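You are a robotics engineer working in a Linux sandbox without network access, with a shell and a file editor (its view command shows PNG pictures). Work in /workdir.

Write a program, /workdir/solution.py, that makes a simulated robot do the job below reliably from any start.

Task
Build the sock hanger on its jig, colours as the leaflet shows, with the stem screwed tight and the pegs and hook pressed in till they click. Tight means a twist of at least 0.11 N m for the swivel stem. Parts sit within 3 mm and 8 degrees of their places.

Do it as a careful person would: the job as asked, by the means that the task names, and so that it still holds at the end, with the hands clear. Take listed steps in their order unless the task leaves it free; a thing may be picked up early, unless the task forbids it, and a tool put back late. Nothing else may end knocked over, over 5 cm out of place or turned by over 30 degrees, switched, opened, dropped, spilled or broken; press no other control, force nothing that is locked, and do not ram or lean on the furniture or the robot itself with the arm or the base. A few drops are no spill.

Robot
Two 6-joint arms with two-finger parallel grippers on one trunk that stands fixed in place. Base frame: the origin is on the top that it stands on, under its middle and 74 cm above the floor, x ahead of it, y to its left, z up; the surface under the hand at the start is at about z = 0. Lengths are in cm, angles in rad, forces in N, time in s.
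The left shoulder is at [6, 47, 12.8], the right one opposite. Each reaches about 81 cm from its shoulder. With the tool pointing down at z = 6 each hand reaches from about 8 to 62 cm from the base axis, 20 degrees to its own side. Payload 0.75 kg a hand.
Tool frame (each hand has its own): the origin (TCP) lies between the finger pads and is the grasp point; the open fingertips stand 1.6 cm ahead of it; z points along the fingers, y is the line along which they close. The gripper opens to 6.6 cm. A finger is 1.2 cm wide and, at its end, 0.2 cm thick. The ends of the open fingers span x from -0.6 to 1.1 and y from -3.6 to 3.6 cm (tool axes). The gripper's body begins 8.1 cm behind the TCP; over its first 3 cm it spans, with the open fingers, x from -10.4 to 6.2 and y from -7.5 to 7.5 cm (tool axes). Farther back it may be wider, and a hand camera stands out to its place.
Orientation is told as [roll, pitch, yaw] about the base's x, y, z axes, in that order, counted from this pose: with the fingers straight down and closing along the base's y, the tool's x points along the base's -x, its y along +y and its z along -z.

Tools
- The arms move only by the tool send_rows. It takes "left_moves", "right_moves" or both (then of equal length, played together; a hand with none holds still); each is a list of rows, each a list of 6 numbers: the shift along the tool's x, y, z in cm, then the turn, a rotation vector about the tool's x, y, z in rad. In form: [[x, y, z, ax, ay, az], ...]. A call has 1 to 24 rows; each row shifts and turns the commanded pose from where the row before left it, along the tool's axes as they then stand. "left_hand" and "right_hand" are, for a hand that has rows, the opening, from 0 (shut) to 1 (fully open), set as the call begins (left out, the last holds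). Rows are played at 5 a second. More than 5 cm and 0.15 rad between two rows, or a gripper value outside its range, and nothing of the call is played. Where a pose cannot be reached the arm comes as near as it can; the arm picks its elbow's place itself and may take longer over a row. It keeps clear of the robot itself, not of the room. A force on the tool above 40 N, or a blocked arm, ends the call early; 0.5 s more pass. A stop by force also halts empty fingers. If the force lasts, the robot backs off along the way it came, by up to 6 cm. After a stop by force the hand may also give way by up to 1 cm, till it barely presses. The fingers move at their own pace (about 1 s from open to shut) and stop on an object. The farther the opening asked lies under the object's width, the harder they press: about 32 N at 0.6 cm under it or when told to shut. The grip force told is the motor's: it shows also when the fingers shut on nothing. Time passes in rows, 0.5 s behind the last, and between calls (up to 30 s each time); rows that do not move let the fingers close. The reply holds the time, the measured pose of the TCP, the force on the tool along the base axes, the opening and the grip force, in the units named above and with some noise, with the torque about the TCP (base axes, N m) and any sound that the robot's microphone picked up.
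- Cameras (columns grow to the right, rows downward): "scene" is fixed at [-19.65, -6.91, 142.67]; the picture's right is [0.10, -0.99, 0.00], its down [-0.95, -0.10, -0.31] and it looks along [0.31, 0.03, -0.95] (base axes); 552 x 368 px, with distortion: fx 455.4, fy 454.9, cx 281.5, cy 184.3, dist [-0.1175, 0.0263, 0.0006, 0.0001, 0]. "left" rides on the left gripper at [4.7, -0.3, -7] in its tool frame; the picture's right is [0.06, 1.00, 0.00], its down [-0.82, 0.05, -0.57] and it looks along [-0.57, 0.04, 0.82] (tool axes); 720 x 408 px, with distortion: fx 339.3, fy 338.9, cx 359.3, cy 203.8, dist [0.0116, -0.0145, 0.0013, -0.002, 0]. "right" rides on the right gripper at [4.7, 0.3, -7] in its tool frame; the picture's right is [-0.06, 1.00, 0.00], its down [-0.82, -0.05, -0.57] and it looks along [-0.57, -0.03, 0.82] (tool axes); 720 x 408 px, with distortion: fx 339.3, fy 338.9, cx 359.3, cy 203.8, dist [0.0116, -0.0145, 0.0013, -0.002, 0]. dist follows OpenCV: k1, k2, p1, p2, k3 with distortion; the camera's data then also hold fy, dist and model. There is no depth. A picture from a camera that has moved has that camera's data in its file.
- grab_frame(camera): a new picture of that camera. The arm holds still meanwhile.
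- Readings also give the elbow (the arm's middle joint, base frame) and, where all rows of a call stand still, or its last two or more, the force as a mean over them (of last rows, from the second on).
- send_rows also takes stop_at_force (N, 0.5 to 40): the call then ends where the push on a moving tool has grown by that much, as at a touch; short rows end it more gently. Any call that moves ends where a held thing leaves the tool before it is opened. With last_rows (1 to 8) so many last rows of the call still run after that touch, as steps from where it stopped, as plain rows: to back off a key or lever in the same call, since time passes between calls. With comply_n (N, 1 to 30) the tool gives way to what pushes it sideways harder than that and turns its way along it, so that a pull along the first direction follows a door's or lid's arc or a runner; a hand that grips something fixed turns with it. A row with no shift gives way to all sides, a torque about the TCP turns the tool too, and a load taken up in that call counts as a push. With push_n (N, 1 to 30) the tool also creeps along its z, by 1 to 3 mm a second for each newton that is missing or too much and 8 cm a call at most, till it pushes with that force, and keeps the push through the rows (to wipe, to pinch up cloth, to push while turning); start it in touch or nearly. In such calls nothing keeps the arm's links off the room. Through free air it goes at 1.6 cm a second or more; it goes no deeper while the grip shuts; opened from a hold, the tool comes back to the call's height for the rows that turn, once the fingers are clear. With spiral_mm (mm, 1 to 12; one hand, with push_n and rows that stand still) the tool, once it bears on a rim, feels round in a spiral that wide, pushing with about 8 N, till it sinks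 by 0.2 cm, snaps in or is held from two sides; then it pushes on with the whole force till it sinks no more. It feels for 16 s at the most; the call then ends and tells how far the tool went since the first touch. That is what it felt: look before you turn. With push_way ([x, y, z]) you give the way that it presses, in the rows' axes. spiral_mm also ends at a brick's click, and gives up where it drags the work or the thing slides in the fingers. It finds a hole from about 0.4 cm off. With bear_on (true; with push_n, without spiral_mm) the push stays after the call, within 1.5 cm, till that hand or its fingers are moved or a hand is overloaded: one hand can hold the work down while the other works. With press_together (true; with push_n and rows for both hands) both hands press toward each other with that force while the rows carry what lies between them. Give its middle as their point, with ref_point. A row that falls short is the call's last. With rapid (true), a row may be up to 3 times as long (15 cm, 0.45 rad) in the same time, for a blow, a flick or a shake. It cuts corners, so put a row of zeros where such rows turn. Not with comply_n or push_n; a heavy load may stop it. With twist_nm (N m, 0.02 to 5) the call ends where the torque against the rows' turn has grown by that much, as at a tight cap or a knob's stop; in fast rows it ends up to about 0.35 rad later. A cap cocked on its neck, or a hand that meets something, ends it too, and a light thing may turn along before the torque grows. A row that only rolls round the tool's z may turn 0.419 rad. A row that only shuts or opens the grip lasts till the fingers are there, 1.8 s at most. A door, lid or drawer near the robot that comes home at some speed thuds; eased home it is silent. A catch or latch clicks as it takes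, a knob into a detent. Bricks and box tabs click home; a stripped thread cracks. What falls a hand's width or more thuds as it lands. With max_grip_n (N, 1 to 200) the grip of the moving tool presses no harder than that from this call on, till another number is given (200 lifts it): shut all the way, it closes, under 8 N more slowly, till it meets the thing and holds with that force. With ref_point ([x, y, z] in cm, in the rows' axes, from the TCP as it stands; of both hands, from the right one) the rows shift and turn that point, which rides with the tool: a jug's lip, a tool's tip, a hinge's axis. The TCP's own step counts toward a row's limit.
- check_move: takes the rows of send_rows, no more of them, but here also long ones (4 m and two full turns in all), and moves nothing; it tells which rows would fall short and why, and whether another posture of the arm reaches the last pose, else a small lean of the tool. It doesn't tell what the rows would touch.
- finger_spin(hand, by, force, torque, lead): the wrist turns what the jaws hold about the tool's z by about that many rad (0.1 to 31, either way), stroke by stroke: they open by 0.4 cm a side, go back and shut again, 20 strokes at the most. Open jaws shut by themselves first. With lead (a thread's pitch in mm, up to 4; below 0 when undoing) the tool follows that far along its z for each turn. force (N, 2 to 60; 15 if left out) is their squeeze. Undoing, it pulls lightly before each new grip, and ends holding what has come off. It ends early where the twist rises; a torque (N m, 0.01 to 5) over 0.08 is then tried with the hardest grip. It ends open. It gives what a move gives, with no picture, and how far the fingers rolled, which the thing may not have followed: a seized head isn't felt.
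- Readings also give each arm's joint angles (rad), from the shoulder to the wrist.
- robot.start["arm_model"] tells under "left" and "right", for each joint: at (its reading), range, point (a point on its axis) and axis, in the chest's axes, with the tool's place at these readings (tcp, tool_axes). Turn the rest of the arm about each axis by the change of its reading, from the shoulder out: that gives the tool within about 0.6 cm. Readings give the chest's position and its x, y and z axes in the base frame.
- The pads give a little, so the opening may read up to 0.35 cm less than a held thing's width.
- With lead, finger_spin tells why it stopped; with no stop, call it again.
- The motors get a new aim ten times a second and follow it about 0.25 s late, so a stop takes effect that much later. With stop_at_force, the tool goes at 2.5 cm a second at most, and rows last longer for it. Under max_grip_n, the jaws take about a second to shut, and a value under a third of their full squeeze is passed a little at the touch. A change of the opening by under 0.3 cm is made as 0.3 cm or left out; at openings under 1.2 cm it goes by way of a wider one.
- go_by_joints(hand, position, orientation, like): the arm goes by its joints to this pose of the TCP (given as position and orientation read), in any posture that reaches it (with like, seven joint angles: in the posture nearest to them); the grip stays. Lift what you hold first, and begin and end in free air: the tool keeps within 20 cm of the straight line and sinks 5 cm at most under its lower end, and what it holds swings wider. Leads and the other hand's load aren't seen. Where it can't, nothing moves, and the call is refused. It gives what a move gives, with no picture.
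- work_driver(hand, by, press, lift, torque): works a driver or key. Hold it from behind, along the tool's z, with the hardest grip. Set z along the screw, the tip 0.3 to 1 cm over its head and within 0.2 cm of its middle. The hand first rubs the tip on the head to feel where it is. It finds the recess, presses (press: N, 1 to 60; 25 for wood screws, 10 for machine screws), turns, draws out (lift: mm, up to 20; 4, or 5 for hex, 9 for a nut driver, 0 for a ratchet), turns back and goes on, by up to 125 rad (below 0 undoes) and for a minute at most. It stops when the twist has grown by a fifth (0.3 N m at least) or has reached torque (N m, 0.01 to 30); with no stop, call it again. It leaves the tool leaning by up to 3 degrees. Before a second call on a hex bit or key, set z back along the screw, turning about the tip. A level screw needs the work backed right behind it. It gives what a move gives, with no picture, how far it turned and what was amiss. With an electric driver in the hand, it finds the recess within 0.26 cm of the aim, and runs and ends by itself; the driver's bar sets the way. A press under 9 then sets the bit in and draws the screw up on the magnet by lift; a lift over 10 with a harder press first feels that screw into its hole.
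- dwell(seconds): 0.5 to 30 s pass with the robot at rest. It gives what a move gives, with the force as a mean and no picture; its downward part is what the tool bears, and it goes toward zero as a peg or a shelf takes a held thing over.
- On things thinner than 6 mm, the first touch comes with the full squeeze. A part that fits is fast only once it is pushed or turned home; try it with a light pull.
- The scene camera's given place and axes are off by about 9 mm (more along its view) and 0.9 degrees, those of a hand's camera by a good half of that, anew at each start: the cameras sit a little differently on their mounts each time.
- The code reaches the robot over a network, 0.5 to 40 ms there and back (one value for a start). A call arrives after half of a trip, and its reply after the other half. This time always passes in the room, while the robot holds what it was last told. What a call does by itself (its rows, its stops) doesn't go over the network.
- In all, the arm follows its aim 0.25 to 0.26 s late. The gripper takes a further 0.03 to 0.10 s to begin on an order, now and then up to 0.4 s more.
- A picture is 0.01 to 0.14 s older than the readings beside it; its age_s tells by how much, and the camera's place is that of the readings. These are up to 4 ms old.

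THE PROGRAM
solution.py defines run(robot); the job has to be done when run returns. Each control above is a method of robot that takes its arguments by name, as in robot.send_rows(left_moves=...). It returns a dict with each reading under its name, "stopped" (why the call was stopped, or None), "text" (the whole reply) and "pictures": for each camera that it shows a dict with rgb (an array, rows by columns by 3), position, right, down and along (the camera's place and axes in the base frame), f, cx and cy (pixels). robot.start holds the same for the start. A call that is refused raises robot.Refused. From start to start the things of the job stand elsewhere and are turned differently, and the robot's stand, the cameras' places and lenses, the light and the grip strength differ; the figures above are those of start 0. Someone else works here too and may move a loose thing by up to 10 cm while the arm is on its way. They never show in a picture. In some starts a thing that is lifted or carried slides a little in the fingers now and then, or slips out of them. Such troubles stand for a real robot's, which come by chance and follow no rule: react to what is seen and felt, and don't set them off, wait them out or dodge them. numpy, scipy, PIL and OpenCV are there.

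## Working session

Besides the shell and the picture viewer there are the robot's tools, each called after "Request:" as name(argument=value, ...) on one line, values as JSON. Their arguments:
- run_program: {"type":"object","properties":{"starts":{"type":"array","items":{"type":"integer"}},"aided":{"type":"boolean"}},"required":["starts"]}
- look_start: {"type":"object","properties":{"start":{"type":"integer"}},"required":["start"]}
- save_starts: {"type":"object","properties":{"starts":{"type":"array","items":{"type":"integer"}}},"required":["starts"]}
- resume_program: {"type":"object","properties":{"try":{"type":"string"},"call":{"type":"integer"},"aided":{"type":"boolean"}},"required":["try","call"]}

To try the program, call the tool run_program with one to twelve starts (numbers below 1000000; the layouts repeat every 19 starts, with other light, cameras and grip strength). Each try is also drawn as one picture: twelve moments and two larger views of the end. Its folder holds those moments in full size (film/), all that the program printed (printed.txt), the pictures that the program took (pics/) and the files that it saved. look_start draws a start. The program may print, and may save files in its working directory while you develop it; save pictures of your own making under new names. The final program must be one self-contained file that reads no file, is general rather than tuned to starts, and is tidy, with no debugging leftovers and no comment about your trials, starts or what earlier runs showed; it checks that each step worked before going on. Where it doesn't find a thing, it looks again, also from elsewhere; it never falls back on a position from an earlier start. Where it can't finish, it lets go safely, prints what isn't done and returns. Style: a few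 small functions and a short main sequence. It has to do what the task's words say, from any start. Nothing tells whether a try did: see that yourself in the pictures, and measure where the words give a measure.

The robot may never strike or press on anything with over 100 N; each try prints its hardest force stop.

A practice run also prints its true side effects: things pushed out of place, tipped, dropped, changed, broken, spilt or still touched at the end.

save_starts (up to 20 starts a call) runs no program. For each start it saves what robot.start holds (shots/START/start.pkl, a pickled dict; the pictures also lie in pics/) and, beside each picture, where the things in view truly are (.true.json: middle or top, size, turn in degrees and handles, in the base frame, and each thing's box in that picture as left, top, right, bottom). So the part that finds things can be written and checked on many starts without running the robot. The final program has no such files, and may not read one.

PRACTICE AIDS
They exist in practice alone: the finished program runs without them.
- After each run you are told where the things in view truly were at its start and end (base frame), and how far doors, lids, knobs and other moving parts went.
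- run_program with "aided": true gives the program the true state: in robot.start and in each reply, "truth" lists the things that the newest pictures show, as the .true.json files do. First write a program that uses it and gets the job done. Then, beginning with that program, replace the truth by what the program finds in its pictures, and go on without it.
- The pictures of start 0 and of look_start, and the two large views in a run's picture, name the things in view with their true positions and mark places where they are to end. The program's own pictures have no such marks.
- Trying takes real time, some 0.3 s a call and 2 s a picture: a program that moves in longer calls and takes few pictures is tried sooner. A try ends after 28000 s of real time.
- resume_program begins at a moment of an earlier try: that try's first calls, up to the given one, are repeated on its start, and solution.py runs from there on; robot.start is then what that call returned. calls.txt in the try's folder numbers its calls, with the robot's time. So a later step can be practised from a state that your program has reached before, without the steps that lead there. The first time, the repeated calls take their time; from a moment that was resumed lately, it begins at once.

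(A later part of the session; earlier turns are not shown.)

```bash
cd /workdir && wc -l src/* && cat src/a_base.py
```

```text
  325 src/a_base.py
  220 src/b_vision.py
  129 src/c_things.py
  192 src/d_bench.py
  217 src/e_handling.py
  270 src/f_job.py
 1353 total
"""Builds the sock hanger on its jig: twelve pegs as the leaflet shows, then the stem, then the hook.

Lengths are in cm and angles in rad. A pose is a 4 x 4 matrix; most helpers also take stacks of poses.
"""
from collections import namedtuple
from contextlib import suppress
from itertools import product

import cv2
import numpy as np
from numpy.linalg import inv, norm
from scipy.optimize import least_squares
from scipy.spatial.transform import Rotation


class Trouble(Exception):
    """A step did not go as planned."""


class Stopped(Trouble):
    """The robot ended a move early."""


# ---------------------------------------------------------------- poses and solids

X, Y, Z = range(3)
UP = np.array([0.0, 0.0, 1.0])
CHANCE = np.random.default_rng(0)
Solid = namedtuple("Solid", "pose half radius pad")  # a box, widened by a radius round its z axis


def unit(v):
    return v / norm(v, axis=-1, keepdims=True)


def shift(*xyz):
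    offset = np.stack(np.broadcast_arrays(*xyz), -1) if len(xyz) == 3 else np.asarray(xyz[0])
    pose = np.tile(np.eye(4), offset.shape[:-1] + (1, 1))
    pose[..., :3, 3] = offset
    return pose


def turn(axis, angle):
    pose = np.tile(np.eye(4), np.shape(angle) + (1, 1))
    i, j = (axis + 1) % 3, (axis + 2) % 3
    pose[..., i, i] = pose[..., j, j] = np.cos(angle)
    pose[..., j, i], pose[..., i, j] = np.sin(angle), -np.sin(angle)
    return pose


def from_row(row):
    """The pose for a shift followed by a rotation vector."""
    pose = shift(row[..., :3])
    pose[..., :3, :3] = Rotation.from_rotvec(row[..., 3:]).as_matrix()
    return pose


def to_row(pose):
    return np.concatenate([at(pose), Rotation.from_matrix(pose[..., :3, :3]).as_rotvec()], -1)


def at(pose):
    return pose[..., :3, 3]


def carry(pose, points):
    return points @ pose[..., :3, :3].swapaxes(-1, -2) + pose[..., None, :3, 3]


def grid(*axes):
    """All combinations of the given values, one array for each axis."""
    return np.array(list(product(*axes)), float).T


def gaps(points, solid):
    """How far each point lies outside a solid's padding."""
    beyond = np.abs(carry(inv(solid.pose), points)) - solid.half
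    out = np.maximum(beyond, 0)
    side = np.hypot(out[:, 0], out[:, 1]) + np.minimum(beyond[:, :2].max(1), 0) - solid.radius
    inside = np.minimum(np.maximum(side, beyond[:, 2]), 0)
    return np.hypot(np.maximum(side, 0), out[:, 2]) + inside - solid.pad


def clearance(balls, solids, most=3.0):
    """The least gap to any solid, for each set of balls (rows of x, y, z, radius)."""
    flat = balls.reshape(-1, 4)
    gap = np.full(len(flat), most, float)
    for solid in solids:
        reach = np.abs(solid.pose[:3, :3]) @ np.add(solid.half, [solid.radius, solid.radius, 0])
        reach, middle = reach + solid.pad + most, at(solid.pose)
        near = np.flatnonzero(flat[:, Z] - flat[:, 3] < middle[Z] + reach[Z])
        for axis in (Y, X):
            near = near[np.abs(flat[near, axis] - middle[axis]) - flat[near, 3] < reach[axis]]
        gap[near] = np.minimum(gap[near], gaps(flat[near, :3], solid) - flat[near, 3])
    return gap.reshape(balls.shape[:-1]).min(-1)


def skin(sections, step, radius):
    """Balls over the surface of a block given by its cross-sections (z, x0, x1, y0, y1)."""
    def spaced(a, b):
        return np.linspace(a, b, int(np.max(np.abs(np.subtract(b, a))) / step) + 2)
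    levels = np.vstack([spaced(a, b)[:-1] for a, b in zip(sections, sections[1:])] + [sections[-1]])
    return np.array([(x, y, z, radius) for z, x0, x1, y0, y1 in levels
                     for x in spaced(x0, x1) for y in spaced(y0, y1)
                     if x in (x0, x1) or y in (y0, y1) or z == levels[0][0]])


def carry_balls(pose, balls):
    points = carry(pose, balls[:, :3])
    return np.concatenate([points, np.broadcast_to(balls[:, 3:], points.shape[:-1] + (1,))], -1)


# ---------------------------------------------------------------- the arms

OPEN = 6.6
TIP = 1.6  # the fingertips' place along the tool's z
FINGER = skin([(TIP, -.42, .82, 0, .2), (-3.8, -2.1, 2.9, 0, 2.2), (-5, -1.8, 2.6, 0, 2.4),
               (-7.5, -1.5, 2.3, 0, 2.4)], 1.2, 0.02)
FINGER_CORNERS = np.vstack([grid((-.45, .85), (0, .25), [TIP]).T, grid((-1.8, 2.2), (0, 2.2), (-3.8, -7)).T])
PALM = np.vstack([skin([(-7.5, -1.3, 2.3, -7.5, 7.5), (-9.8, -1.3, 2.3, -7.5, 7.5)], 1.9, 0.2),
                  skin([(-7.2, 2.3, 6.3, -1.1, 1.1), (-9.6, 2.3, 6.3, -1.1, 1.1)], 1.4, 0.1),
                  skin([(-9.7, -10.2, 2, -3.3, 3.3), (-13.7, -11.6, 2, -3.3, 3.3)], 2.3, 0.5),
                  [(0, 0, z, 3.6) for z in (-15, -18, -21)]])
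FOREARM = np.array([(x, 0, 0, 3.8) for x in range(0, 30, 3)], float)
LOWEST = np.array([-2.9, -1.7, 0.45, -2.95, 0.35, -2.97])  # the wrist stays bent one way
HIGHEST = np.array([2.9, 1.15, 2.95, 2.95, 2.12, 2.97])
DEAD_BAND = np.array([4, 3, 6, 2.5, 2, 3.5]) * 1e-3  # how far friction makes each joint trail its aim,
BAND_BY_REACH = np.array([0, .19, 0, 0, 0, 0]) * 1e-3  # and how much more for each cm that the arm reaches out
GIVE = np.array([3, 3, 5, 12, 15, 30]) * 1e-5  # rad for each N cm on a joint
TRANSIT_ROOM = 2.0


def hand(width):
    finger = FINGER + [0, width / 2, 0, 0]
    return np.vstack([finger, finger * [1, -1, 1, 1], PALM])


class Arm:
    """One arm: its kinematics, corrected by calibration, and its moves."""

    def __init__(self, robot, side):
        self.robot, self.side = robot, side
        self.sign = 1 if side == "left" else -1
        self.shoulder = np.add(robot.start["arm_model"][side]["point"][1], [0, 0, 12.8])
        self.errors = np.zeros(18)  # of the joints' zeros, the shoulder's pose and the camera's pose
        self.load = self.hold = None  # the part in the fingers, and its pose in the tool's frame
        self.clicked = False
        self.read(robot.start)
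        self.aim, self.sag = self.q, np.zeros(6)

    def links(self, q):
        """Poses of the upper arm, the forearm and the tool for joint angles free of error."""
        q = np.moveaxis(q, -1, 0)
        upper = shift(self.shoulder) @ turn(Z, -self.sign * q[0]) @ turn(Y, q[1])
        fore = upper @ shift(6, 0, 30) @ turn(Y, q[2] - np.pi / 2)
        wrist = turn(X, -self.sign * q[3]) @ turn(Y, q[4]) @ turn(X, -self.sign * q[5])
        return upper, fore, fore @ shift(30, 0, 0) @ wrist @ shift(20, 0, 0) @ turn(Y, np.pi / 2)

    def footing(self):
        return shift(self.shoulder) @ from_row(self.errors[6:12]) @ shift(-self.shoulder)

    def tool(self, q=None):
        """Where the tool truly is at these readings of the joints."""
        return self.footing() @ self.links((self.q if q is None else q) + self.errors[:6])[2]

    def joints(self, pose, slack=0):
        """Readings that put the tool at a pose; NaN if it is out of reach."""
        pose = inv(self.footing()) @ pose
        x, y, z = np.moveaxis(at(pose) - 20 * pose[..., :3, Z] - self.shoulder, -1, 0)
        out, upper, kink = np.hypot(x, y), np.hypot(6, 30), np.arctan2(6, 30)
        span = np.hypot(out, z)
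        with np.errstate(invalid="ignore"):
            lift = np.pi / 2 - np.arctan2(z, out) - np.arccos((span ** 2 + 36) / (2 * upper * span)) - kink
            elbow = np.pi - np.arccos((1836 - span ** 2) / (60 * upper)) + kink
        swing = np.arctan2(y, x)
        w = turn(Y, np.pi / 2 - lift - elbow) @ turn(Z, -swing) @ pose @ turn(Y, -np.pi / 2)
        q = np.stack([-self.sign * swing, lift, elbow, -self.sign * np.arctan2(w[..., 1, 0], -w[..., 2, 0]),
                      np.arccos(w[..., 0, 0].clip(-1, 1)), -self.sign * np.arctan2(w[..., 0, 1], w[..., 0, 2])], -1)
        q = q - self.errors[:6]
        return np.where(((q > LOWEST - slack) & (q < HIGHEST + slack)).all(-1, keepdims=True), q, np.nan)

    def jacobian(self, q):
        poses = self.links(q + np.vstack([np.zeros(6), 1e-5 * np.eye(6)]))[2]
        return to_row(inv(poses[0]) @ poses[1:]).T / 1e-5

    def balls(self, q, width, loaded=True):
        """The forearm, the hand and what it holds, as balls."""
        _, fore, tool = (self.footing() @ link for link in self.links(q + self.errors[:6]))
        balls = hand(width)
        if self.load and loaded:
            balls = np.vstack([balls, carry_balls(self.hold, self.load.kind.balls)])
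        return np.concatenate([carry_balls(tool, balls), carry_balls(fore, FOREARM)], -2)

    def fingers(self):
        """The corners of each finger."""
        return [carry(self.tool(), (FINGER_CORNERS + [0, self.width / 2, 0]) * [1, side, 1]) for side in (1, -1)]

    def solids(self, q=None):
        """The arm as an obstacle for the other one."""
        upper, fore, tool = self.links((self.q if q is None else q) + self.errors[:6])
        return [Solid(upper @ shift(3, 0, 15), (6, 4, 19), 0, 3),
                Solid(fore @ shift(15, 0, 0), (18, 4, 4), 0, 3),
                Solid(tool @ shift(.4, 0, -3), (3, 4.5, 4.6), 0, 2),
                Solid(tool @ shift(2.5, 0, -8.6), (3.8, 7.5, 1.3), 0, 2.5),
                Solid(tool @ shift(-4, 0, -12), (7.5, 3.3, 2.3), 0, 2.5),
                Solid(tool @ shift(0, 0, -18), (0, 0, 5), 3.6, 2.5),
                *([Solid(tool @ self.hold, (0, 0, 7.5), 2.5, 1)] if self.load else [])]

    def read(self, reply):
        """Takes in a reply; the joints' coarse readings are sharpened by that of the tool's pose."""
        self.reply, self.width = reply, reply[self.side + "_width"]
        roll, pitch, yaw = reply[self.side + "_orientation"]
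        told = shift(reply[self.side + "_position"]) @ turn(Z, yaw) @ turn(Y, pitch) @ turn(X, roll)
        q = np.delete(reply[self.side + "_joint angles"], 2)
        weights = np.array([.1, .1, .1, 1, 1, 1])
        slope = weights[:, None] * self.jacobian(q)
        miss = weights * to_row(inv(self.links(q)[2]) @ told @ turn(Y, np.pi))
        self.q = q + np.linalg.solve(slope.T @ slope + np.eye(6), slope.T @ miss)

    def spaced(self, corners, fine=1):
        """Joint angles through the corners, near enough to each other to be played as rows."""
        path = []
        for a, b in zip(corners, corners[1:]):
            poses = self.links(np.linspace(a, b, 9))[2]
            steps = to_row(inv(poses[:-1]) @ poses[1:])
            count = 8 * max(norm(steps[:, :3], axis=1).max() / 4, norm(steps[:, 3:], axis=1).max() / .12)
            path.extend(np.linspace(a, b, int(max(count, np.abs(b - a).max() / .15) * fine) + 2)[1:])

    def settle(self):
        """Tells the robot outright to stay where it is, so that its aim is known exactly."""
        told = (self.reply[self.side + name] for name in ("_position", "_orientation", "_joint angles"))
        self.aim = self.q
        self.read(self.robot.go_by_joints(hand=self.side, **dict(zip(("position", "orientation", "like"), told))))

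    def play(self, aims, width=None, **options):
        """Sends the motors through a list of aims, and listens for a click."""
        aims = self.spaced([self.aim, *aims])
        if width is not None:
            options[self.side + "_hand"] = min(width / OPEN, 1.0)
        for part in np.split(aims, range(24, len(aims), 24)):
            poses = self.links(np.vstack([self.aim, part]))[2]
            options[self.side + "_moves"] = np.round(to_row(inv(poses[:-1]) @ poses[1:]), 7).tolist()
            self.read(self.robot.send_rows(**options))
            self.clicked |= any(word in str(self.reply.get("heard")) for word in ("snap", "click"))
            self.aim = part[-1]
            if self.reply["stopped"] or "out of reach" in self.reply["text"] or norm(self.aim - self.q) > .4:
                self.aim = self.q
                raise Stopped(self.reply["stopped"] or "the %s arm did not follow" % self.side)

    def follow(self, path, **options):
        """Moves the joints along a path, aiming beyond it by their sag and their friction; and learns the sag."""
        _, elbow, tool = self.links(path[-1])
        band = DEAD_BAND + BAND_BY_REACH * norm((at(elbow + tool) / 2 - self.shoulder)[:2])
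        gone, way, aims = norm((path[-1] - self.q)[:5]), np.zeros(6), []
        for before, q in zip([self.q, *path], path):
            way = np.clip(way + (q - before) / .004, -1, 1)
            aims.append(q + self.sag + band * way)
        self.play([*aims, aims[-1]], **options)
        if norm(self.reply[self.side + "_wrist_force"]) < 14:
            miss = path[-1] - self.q
            self.sag = self.sag + miss * min(.45 + gone, 1, (.012 + .05 * gone) / np.abs(miss).max())

    def slide(self, goal, step=1.5, **options):
        self.follow(self.line(goal, step), **options)

    def line(self, goal, step):
        """Joint angles along the straight line from the tool's pose to another."""
        start = self.tool()
        move = to_row(inv(start) @ goal)
        count = int(max(norm(move[:3]) / step, norm(move[3:]) / .08)) + 1
        path = self.joints(start @ from_row(np.linspace(0, 1, count + 1)[1:, None] * move), slack=.07)
        if not (np.abs(np.diff([self.q, *path], axis=0)) < .7).all():
            raise Trouble("the %s arm cannot follow the line" % self.side)
        return path

    def trace(self, poses, within=.2):
        """Goes gently through the poses, correcting the tool's place at each."""
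        for pose in poses:
            misses = [at(self.tool() - pose)]
            while len(misses) < 2 or norm(misses[-1] * [1, 1, .7]) > within and len(misses) < 6:
                self.slide(pose, np.clip(norm(misses[-1]) / 3, .15, .6), stop_at_force=22)
                misses.append(at(self.tool() - pose))
                if len(misses) > 3 and min(misses[-2:] @ unit(misses[-3])) > max(.5, .7 * norm(misses[-3])):
                    raise Trouble("something is in the way of the %s hand" % self.side)

    def press(self, goal):
        """Pushes straight down to the goal ever harder, eases off, and if nothing clicked tries afresh."""
        for most in (23, 26, 29):
            path = self.line(goal, .3) + self.sag
            give = GIVE * (-UP @ goal[:3, :3] @ self.jacobian(path[-1])[:3])
            self.play(path + np.linspace(3, 8, len(path))[:, None] * give)
            for force in range(12, 53, 4):
                short = (self.tool() - goal)[Z, 3]
                if self.clicked or short < -.5 or self.reply[self.side + "_wrist_force"][Z] > most:
                    break
                self.play([path[-1] + force * give] * 2)
            self.play([self.q + self.sag] * 3)
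            if self.clicked or abs(short) > .8:
                return
            self.trace([shift(0, 0, short + .5) @ goal], .1)

    def grip(self, width, **options):
        self.play([self.aim] * 2, width, **options)

    def route(self, goal, solids, width):
        """Corners of a free path to the goal: straight if it can be, else by ever wider detours."""
        ends = clearance(self.balls(np.array([self.q, goal]), width), solids)
        for attempt in range(400):
            size = min(0.15 + attempt / 60, 1.5)
            detour = CHANCE.normal([0, -.18, -.3, 0, 0, 0], [.25, .2, .25, .3, .4, .5], (2, 6)) * size
            along = np.sort(CHANCE.uniform(-.5, 1.5, (2, 1)), 0).clip(0, 1)
            vias = (self.q + along * (goal - self.q) + detour).clip(LOWEST, HIGHEST)
            corners = [self.q, *vias[:(attempt > 0) + (attempt > 10)], goal]
            path = self.spaced(corners, fine=2)
            gone = np.cumsum(norm(np.diff([self.q, *path], axis=0), axis=1)) * 4
            need = np.minimum(np.minimum(ends[0] + gone, ends[1] + gone[-1] - gone) - .3, TRANSIT_ROOM)
            if all((clearance(self.balls(path[k::3], width), solids) >= need[k::3]).all()
                   for k in range(min(3, len(path)))):
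                return corners
        raise Trouble("no free way for the %s arm" % self.side)

    def travel(self, goal, solids, width=None):
        corners = self.route(goal, solids, max(self.width, width or 0))
        self.follow(self.spaced(np.repeat(corners, 2, 0)[1:-1]), width=width)  # a pause keeps corners from being cut
```

```bash
cd /workdir && cat src/b_vision.py src/c_things.py
```

```text
# ---------------------------------------------------------------- pictures

def ramp(value, low, high):
    return np.clip((value - low) / (high - low), 0, 1)


def hull(pixels):
    return pixels[cv2.convexHull(pixels.astype(np.float32), returnPoints=False)[:, 0]]


COLOURS = {  # ramps on a pixel's tones, counted from those of the table; the lowest of them counts
    "blue": lambda r, b, light: [ramp(1.6 * b - r, .2, .8)],
    "red": lambda r, b, light: [ramp(r + .8 * b, .4, .8), ramp(light, -2.6, -2.2)],
    "yellow": lambda r, b, light: [ramp(-b, .12, .42), ramp(-b - r, -.14, .06)],
    "white": lambda r, b, light: [ramp(r + b + .15 * light, .14, .34), ramp(r + b, .1, .2), ramp(b - .5 * r, -.2, -.1),
                                  ramp(r - .5 * b, -.15, -.03), ramp(light, -.8, -.4)],
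    "grey": lambda r, b, light: [ramp(np.abs(r - b), .4, .25), ramp(light, -1.9, -1.5)],
    "wood": lambda r, b, light: [ramp(r - .6 * b, .06, .2), ramp(r + b, -.35, -.15), ramp(r + b, .75, .55)],
    "black": lambda r, b, light: [ramp(light, .1, -.7), ramp(r, .03, .11), ramp(r, .8, .6)],
}


class View:
    """A picture freed of distortion, with its camera's pose and maps of the colours in it."""

    def __init__(self, picture, arm):
        self.focal = np.array([picture["f"], picture.get("fy", picture["f"])])
        self.middle = np.array([picture["cx"], picture["cy"]])
        self.size = picture["rgb"].shape[1::-1]
        lens = np.vstack([np.c_[np.diag(self.focal), self.middle], UP])
        bend = np.array(picture.get("dist", [0.0] * 5))
        maps = cv2.initUndistortRectifyMap(lens, bend, None, lens, self.size, cv2.CV_32FC1)
        self.rgb = cv2.remap(picture["rgb"], *maps, cv2.INTER_LINEAR, borderMode=cv2.BORDER_REPLICATE)
        told = shift(picture["position"])
        told[:3, :3] = Rotation.from_matrix(np.c_[picture["right"], picture["down"], picture["along"]]).as_matrix()
        self.arm, self.q, self.mount = arm, arm.q, inv(arm.links(arm.q)[2]) @ told
        self.fingers, self.maps = arm.fingers(), {}
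        self.place()
        self.uncover()

    def uncover(self):
        """Takes the whole picture into account again, but for its rim and the hand's own fingers."""
        self.clear = np.pad(np.ones(np.subtract(self.size[::-1], 6), np.uint8), 3)
        for points in self.fingers:
            self.hide(points)

    def place(self):
        self.pose = self.arm.tool(self.q) @ self.mount @ from_row(self.arm.errors[12:])

    def project(self, points, camera=None):
        local = carry(inv(self.pose if camera is None else camera), points)
        return local[..., :2] / np.maximum(local[..., 2:], 0.5) * self.focal + self.middle

    def onto(self, pixels, height, camera=None):
        """Where the pixels' rays meet a level plane."""
        camera = self.pose if camera is None else camera
        rays = np.c_[(pixels - self.middle) / self.focal, np.ones(len(pixels))] @ camera[:3, :3].T
        return at(camera) + rays * (height - camera[Z, 3]) / np.minimum(rays[:, 2:], -1e-3)

    def hide(self, points):
        """Leaves the part of the picture that a convex thing covers out of account."""
        corners = hull(self.project(points)).astype(np.int32)
        cv2.fillConvexPoly(self.clear, corners, 0)
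        cv2.polylines(self.clear, [corners], True, 0, 5)

    def tones(self):
        """Logarithms of red over green, blue over green, and green."""
        red, green, blue = cv2.split(np.log(cv2.GaussianBlur(self.rgb + np.float32(4), (0, 0), .7)))
        return red - green, blue - green, green

    def table_tone(self):
        """The commonest of the greenish tones in the picture."""
        tones, tone = np.dstack(self.tones())[::6, ::6].reshape(-1, 3), np.array([-.2, -.13, 0])
        for _ in range(4):
            tone = np.median(tones[np.argsort(norm((tones - tone)[:, :2], axis=1))[:len(tones) // 5]], 0)
        return tone

    def colour(self, name, blur=0):
        """How surely each pixel has that colour, from 0 to 255."""
        if name not in self.maps:
            tones = [tone - np.float32(table) for tone, table in zip(self.tones(), self.arm.table_tone)]
            self.maps[name] = (255 * np.min(COLOURS[name](*tones), 0)).astype(np.uint8)
        return cv2.GaussianBlur(self.maps[name], (0, 0), blur) if blur else self.maps[name]

    def keep_new(self, name, backdrop):
        """Keeps of a colour only what differs from an earlier view from the same place, soft shadows apart."""
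        now, before = (np.log(cv2.GaussianBlur(view.rgb + np.float32(15), (0, 0), 1)) for view in (self, backdrop))
        change = (128 + 100 * (now - before)).clip(0, 255).astype(np.uint8)
        change = cv2.absdiff(change, cv2.medianBlur(change, 81)).max(-1)
        self.maps[name] = (self.colour(name.replace("white", "grey")) * ramp(change, 7., 20.)).astype(np.uint8)

    def fill_gaps(self, name):
        """Fills in narrow gaps in a colour, as that between a peg's legs."""
        self.maps[name] = cv2.morphologyEx(self.colour(name), cv2.MORPH_CLOSE, np.ones((9, 9)))

    def index(self, points):
        """Where the points show in the flattened picture; those beyond it fall on its rim."""
        lens = np.vstack([np.c_[np.diag(self.focal), self.middle + .5], UP]) @ inv(self.pose)[:3]
        column, row, depth = (lens[:, :3] @ points.reshape(-1, 3).T + lens[:, 3:]).astype(np.float32)
        column, row = ((along / np.maximum(depth, 1e-3)).clip(0, size - 1).astype(np.int32)
                       for along, size in zip((column, row), self.size))
        return (row * self.size[0] + column).reshape(points.shape[:-1])


def evidence(views, colour, points, blur=0):
    """How much each point has the colour, from 0 to 1, in the views that see it; and whether any does."""
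    total, seen = np.zeros((2,) + points.shape[:-1], np.uint16)
    for view in views:
        index = view.index(points)
        total += np.take(view.colour(colour, blur) * view.clear, index)
        seen += np.take(view.clear, index)
    return total / np.maximum(seen, 1) / 255, seen > 0


def fit(views, colour, outline, spread, blurs):
    """Finds the numbers, each near zero, with which a shape covers just what has its colour.

    outline(view, numbers, pixels) tells how far the pixels lie outside the shape, in pixels.
    """
    steps = np.zeros(len(spread) + 1)

    def outside(view, steps, pixels):  # the last number widens the shape, as colours bleed
        return outline(view, steps[:-1] * spread, pixels) - .2 * steps[-1]
    for blur in blurs:
        samples = []
        for view in views:
            pixels = band(view, lambda pixels: outside(view, steps, pixels), 2 * blur + 1)
            pixels = CHANCE.permutation(pixels)[:int(6000 / blur)]
            samples.append((view, pixels, view.colour(colour, blur / 2)[pixels[:, 1], pixels[:, 0]] / 255))

        def misfit(trial):
            return np.concatenate([.5 - .5 * np.tanh(outside(view, trial, pixels) / blur) - shade
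                                   for view, pixels, shade in samples] + [trial])
        steps = least_squares(misfit, steps, max_nfev=6, ftol=1e-3, xtol=1e-3, loss="soft_l1", f_scale=.3).x
    return steps[:-1] * spread


def band(view, outside, width):
    """The pixels in clear view that lie within some width of an outline."""
    coarse = np.mgrid[3:view.size[0] - 3:7, 3:view.size[1] - 3:7].reshape(2, -1).T
    coarse = coarse[np.abs(outside(coarse)) < width + 5]
    pixels = (coarse[:, None] + np.mgrid[-3:4, -3:4].reshape(2, -1).T).reshape(-1, 2)
    return pixels[(np.abs(outside(pixels)) < width) & (view.clear[pixels[:, 1], pixels[:, 0]] > 0)]


# ---------------------------------------------------------------- the ring, and calibration on it

RING_BOTTOM, RING_TOP = 7.6, 8.35
EYES = np.array([(radius * np.cos(k * np.pi / 4), radius * np.sin(k * np.pi / 4), RING_TOP)
                 for radius, first in ((6, 1), (11.5, 0), (11.5, 1)) for k in range(first, 8, 2)])
ERROR_SPREAD = np.repeat([.05, .05, .3, .005, .6, .01], 3)


def ring_outside(x, y):
    """How far points lie outside the ring, seen from above."""
    x, y = np.maximum(np.abs(x), np.abs(y)), np.minimum(np.abs(x), np.abs(y))
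    out = np.hypot(x, y)
    eye = np.min([np.hypot(x - a, y - b) for a, b, _ in EYES[::4]], 0)
    parts = [np.abs(out - 11.5) - .37, np.abs(out - 6) - .335, np.maximum(y - .445, out - 11.5),
             eye - 1.4, out - 1.8]
    return np.maximum(np.min(parts, 0), .975 - eye)


def ring_match(view, poses, blur):
    """How well the ring, at each of some poses, matches the blue in a view."""
    points = np.random.default_rng(0).uniform([-14, -14, 8], [14, 14, 8], (500, 3))
    pattern = ramp(ring_outside(points[:, X], points[:, Y]), .6, -.2)
    blue = evidence([view], "blue", carry(poses, points), blur)[0]
    blue, pattern = blue - blue.mean(1, keepdims=True), pattern - pattern.mean()
    return blue @ pattern / (norm(blue, axis=1) + 1) / norm(pattern)


def find_ring(view, around, reach, yaws):
    """The ring's pose as a view shows it, or None."""
    x, y = grid(*[np.arange(-reach, reach, .6)] * 2)
    blur = .35 * view.focal[0] / norm(at(view.pose) - at(around))
    places = around @ shift(x, y, 0)
    places = places[np.argsort(-evidence([view], "blue", at(places) + 8 * UP, 2 * blur)[0])[:150]]
    poses = np.concatenate([places @ turn(Z, yaw) @ shift(0, 0, z) for yaw in yaws for z in (-1, 0, 1)])
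    match = ring_match(view, poses, blur)
    return poses[match.argmax()] if match.max() > .3 else None


def camera_by_ring(view, ring, blurs=(7, 4, 2.5, 1.3, 1.3)):
    """The camera's pose in the ring's frame, found from a near guess at the ring's pose; or None."""
    camera = inv(ring) @ view.pose
    pivot = shift(0, 0, norm(at(camera) - 8 * UP))

    def outline(view, row, pixels):
        trial = camera @ pivot @ from_row(row) @ inv(pivot)
        low, high = view.onto(pixels, RING_BOTTOM, trial), view.onto(pixels, RING_TOP, trial)
        points = np.array([low, (low + high) / 2, high])
        return ring_outside(points[..., X], points[..., Y]).min(0) * view.focal[0] / norm(low - at(trial), axis=1)
    row = fit([view], "blue", outline, np.array([2, 2, 2, .1, .1, .1]), blurs)
    camera = camera @ pivot @ from_row(row) @ inv(pivot)
    return camera if ring_match(view, (view.pose @ inv(camera))[None], 2)[0] > .5 else None


def solve_errors(arms, ring, sightings):
    """Sets the arms' errors so that their cameras' poses agree with those that the ring showed.

    Returns the ring's pose and how badly each sighting fits.
    """
    ahead, scales = shift(0, 0, 25), np.array([.03, .03, .05, .004, .004, .002])

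    def ring_at(steps):
        return ring @ shift(3 * steps[-3], 3 * steps[-2], 0) @ turn(Z, .1 * steps[-1])

    def misfit(steps):
        for arm, errors in zip(arms, steps[:-3].reshape(2, -1)):
            arm.errors = errors * ERROR_SPREAD
        for view, _ in sightings:
            view.place()
        misses = [inv(ring_at(steps) @ camera @ ahead) @ view.pose @ ahead for view, camera in sightings]
        return np.r_[(to_row(np.array(misses)) / scales).ravel(), steps]
    steps = np.r_[np.concatenate([arm.errors / ERROR_SPREAD for arm in arms]), 0, 0, 0]
    steps = least_squares(misfit, steps, loss="soft_l1", f_scale=3, max_nfev=12, ftol=1e-4).x
    return ring_at(steps), norm(misfit(steps)[:-len(steps)].reshape(-1, 6), axis=1)


# ---------------------------------------------------------------- the things, and how they are found

class Kind:
    """The shape of a thing, made of convex pieces, and the ways in which it may stand or lie."""

    def __init__(self, name, rests, rods=(), boxes=(), inside=None, outside=()):
        self.name, self.rests, self.solids, self.pieces, balls = name, rests, list(boxes), [], []
        for solid in boxes:
            self.pieces.append(carry(solid.pose, grid(*[(-half, half) for half in solid.half]).T))
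        for a, b in np.array(rods, float):
            length, around = norm(b[:3] - a[:3]), np.arange(16) * np.pi / 8
            pose = shift((a + b)[:3] / 2) @ turn(Y, np.arctan2(b[X] - a[X], b[Z] - a[Z]))
            self.solids.append(Solid(pose, (0, 0, length / 2), (a[3] + b[3]) / 2, 0))
            self.pieces.append(carry(pose, np.array([(r * np.cos(t), r * np.sin(t), z) for t in around
                                                     for z, r in ((-length / 2, a[3]), (length / 2, b[3]))])))
            balls.extend(np.linspace(a, b, int(length) + 3)[1:-1])
        self.balls = np.array(balls)
        around = at(turn(Z, np.arange(6) * np.pi / 3) @ shift(.6, 0, 0))
        self.body = np.array([ball[:3] + ball[3] * way for ball in balls for way in around])
        self.inside = self.balls[:, :3] if inside is None else np.array(inside, float)
        self.outside = np.array(outside, float).reshape(-1, 3)

    def outline(self, view, pose, pixels):
        """How far the pixels lie outside the thing's picture."""
        distances = []
        for piece in self.pieces:
            corners = hull(view.project(carry(pose, piece)))
            normals = unit(np.roll(corners, -1, 0) - corners)[:, ::-1] * [1, -1]
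            distances.append((pixels @ normals.T - (corners * normals).sum(1)).max(1))
        return np.min(distances, 0)


def drum(z0, r0, z1, r1):
    return (0, 0, z0, r0), (0, 0, z1, r1)


def box(x, y, z, *half):
    return Solid(shift(x, y, z), half, 0, 0)


STAND_TOP = 7.4
ARC = [(2.1 * np.cos(t), 0, 5.3 + 2.1 * np.sin(t), .42) for t in np.linspace(-np.pi / 2, 3.5, 10)]
PEG = Kind("peg", [shift(0, 0, 1.25) @ turn(Y, -1.44)],
           rods=[drum(-.7, 1.2, .7, 1.2), drum(-1.7, .85, 0, .87), drum(-6.9, .4, -1, .65)],
           inside=[(0, y, z) for y in (-.8, 0, .8) for z in (-.35, .35)] + [(0, 0, -z) for z in np.arange(1.3, 6.7, .7)],
           outside=[(0, y * side, z) for side in (1, -1) for y, z in
                    ((.6, 1.6), (1.9, 0), (1.3, -2.8), (1.2, -4), (1.1, -5.2), (1.1, -6.3), (.3, -7.7))])
STEM = Kind("stem", [shift(0, 0, 3.7), shift(0, 0, STAND_TOP + 3.7), shift(0, 0, 1.3) @ turn(Y, np.pi / 2)],
            rods=[drum(-3.7, 1.3, 1.3, 1.3), drum(0, .38, 2.5, .38)],
            inside=grid((-.7, .7), (-.7, .7), (-3, -1, 1)).T, outside=grid((-2.5, 2.5), (-2.5, 2.5), (-1, 1)).T)
HOOK = Kind("hook", [shift(0, 0, 1.5), shift(0, 0, STAND_TOP + 1.5), shift(0, 0, 1.1) @ turn(X, 1.66)],
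            rods=[drum(-1.5, 1.1, .85, 1.1), drum(0, .45, 3.4, .42), *zip(ARC, ARC[1:])])
STAND = Kind("stand", [shift(0, 0, STAND_TOP)], boxes=[box(0, 0, -3.7, 11, 5.8, 3.7)],
             inside=grid((-10, -7, -2.7, 2.7, 7, 10), (-4.8, 0, 4.8), [0]).T,
             outside=np.vstack([grid((-9, -3, 3, 9), (-7.3, 7.3), [0]).T, grid((-12.5, 12.5), (-4, 0, 4), [0]).T]))
STAND.solids = [box(0, 0, -.7, 11, 5.8, .7), box(0, 0, -7.2, 11, 5.8, .2),  # its long sides are open
                box(10.3, 0, -3.7, .7, 5.8, 3.7), box(-10.3, 0, -3.7, .7, 5.8, 3.7)]
LEAFLET = Kind("leaflet", [turn(Y, np.pi / 6) @ shift(0, 0, 13)],
               boxes=[box(.1, 0, 2.5, .1, 21, 15),
                      Solid(shift(0, 0, -13) @ turn(Y, -np.pi / 6) @ shift(10, 0, .1), (9.6, 21, .1), 0, 0)],
               inside=np.vstack([grid([0], (-19.5, -11, -1, 9, 19.5), (-11, -2.5, 2.5, 10.5)).T]),
               outside=np.vstack([grid([-.5], (-18, -9, 0, 9, 18), [-14]).T, grid([0], (-23, 23), (-11, -7, -3)).T]))
JIG = Kind("jig", [], rods=[drum(0, 13, 1.2, 13), drum(0, 12.05, RING_TOP, 12.05), drum(RING_TOP, .9, 10.2, .9),
                            *[((x, y, RING_BOTTOM, 1.4), (x, y, z, 1.4)) for x, y, z in EYES[4:]]])
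FOOT = Kind("foot", [], rods=[drum(0, 7, 17, 7)], boxes=[Solid(shift(0, 0, 0), (3, 2, 9), 8.2, 0)])
MAST = Kind("mast", [], rods=[drum(0, 6, 8, 6), ((0, 0, 0, 3.5), (-3, 0, 20, 3.5))])
FLAT = (.5, .5, 0, 0, 0, .2)  # how freely a thing shifts and turns in a fit


class Thing:
    def __init__(self, kind, colour, pose):
        self.kind, self.colour, self.pose = kind, colour, pose

    def __str__(self):
        return "%s %s" % (self.colour, self.kind.name)

    def solids(self, pad=0):
        return [solid._replace(pose=self.pose @ solid.pose, pad=pad) for solid in self.kind.solids]

    def hide_in(self, views):
        for view, piece in product(views, self.kind.pieces):
            view.hide(carry(self.pose, piece))

    def match(self, views, poses=None):
        """How much more the thing's colour shows inside it than around it, and how much of it is in view."""
        poses = self.pose if poses is None else poses
        inside, seen = evidence(views, self.colour, carry(poses, self.kind.inside))
        outside = evidence(views, self.colour, carry(poses, self.kind.outside))[0]
        return inside.mean(-1) - outside.sum(-1) / max(len(self.kind.outside), 1), seen.mean(-1)

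    def lacks(self, view):
        """How much of the thing is in view but has not its colour."""
        inside, seen = evidence([view], self.colour, carry(self.pose, self.kind.inside))
        return np.mean(seen & (inside < .2))

    def refine(self, views, spread, frame=np.eye(4), blurs=(5, 2.5, 1.3)):
        """Fits the pose to the views; the spread tells how freely it may shift and turn along a frame's axes."""
        free, pivot = np.flatnonzero(spread), shift(at(self.pose) - at(frame)) @ frame

        def moved(numbers):
            return pivot @ from_row(np.bincount(free, numbers, 6)) @ inv(pivot) @ self.pose
        self.pose = moved(fit(views, self.colour, lambda view, numbers, pixels: self.kind.outline(view, moved(numbers), pixels),
                              np.array(spread)[free], blurs))


def find(views, kind, colour, count):
    """Up to so many things of a kind and colour, the clearest first. They are then hidden in the views."""
    step = .5 if len(kind.balls) else 1.5
    x, y = grid(np.arange(3, 75, step), np.arange(-56, 56, step))
    rests = np.repeat([shift(0, 0, rest[Z, 3]) @ shift(-at(rest)) @ rest for rest in kind.rests], len(x), 0)
    places = np.tile(shift(x, y, 0), (len(kind.rests), 1, 1))
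    likely = evidence(views, colour, at(places) + at(rests))[0] > .45
    poses = (places[likely] @ turn(Z, np.arange(0, 6.2, np.pi / 18))[:, None] @ rests[likely]).reshape(-1, 4, 4)
    found = []
    for _ in range(count + 3):
        match = Thing(kind, colour, None).match(views, poses)[0]
        poses = poses[np.argsort(-match)[:min(np.sum(match > .3), 3000)]]
        if len(found) == count or not len(poses):
            break
        thing = Thing(kind, colour, poses[0])
        near = sorted(views, key=lambda view: norm(at(view.pose) - at(poses[0])) / (thing.match([view])[1] + .01))
        thing.refine(near[:4], FLAT)
        if thing.match(views)[0] > .45:
            found.append(thing)
            thing.hide_in(views)
        poses = poses[norm(at(poses) - at(poses[0]), axis=1) > 1]
    return found
```

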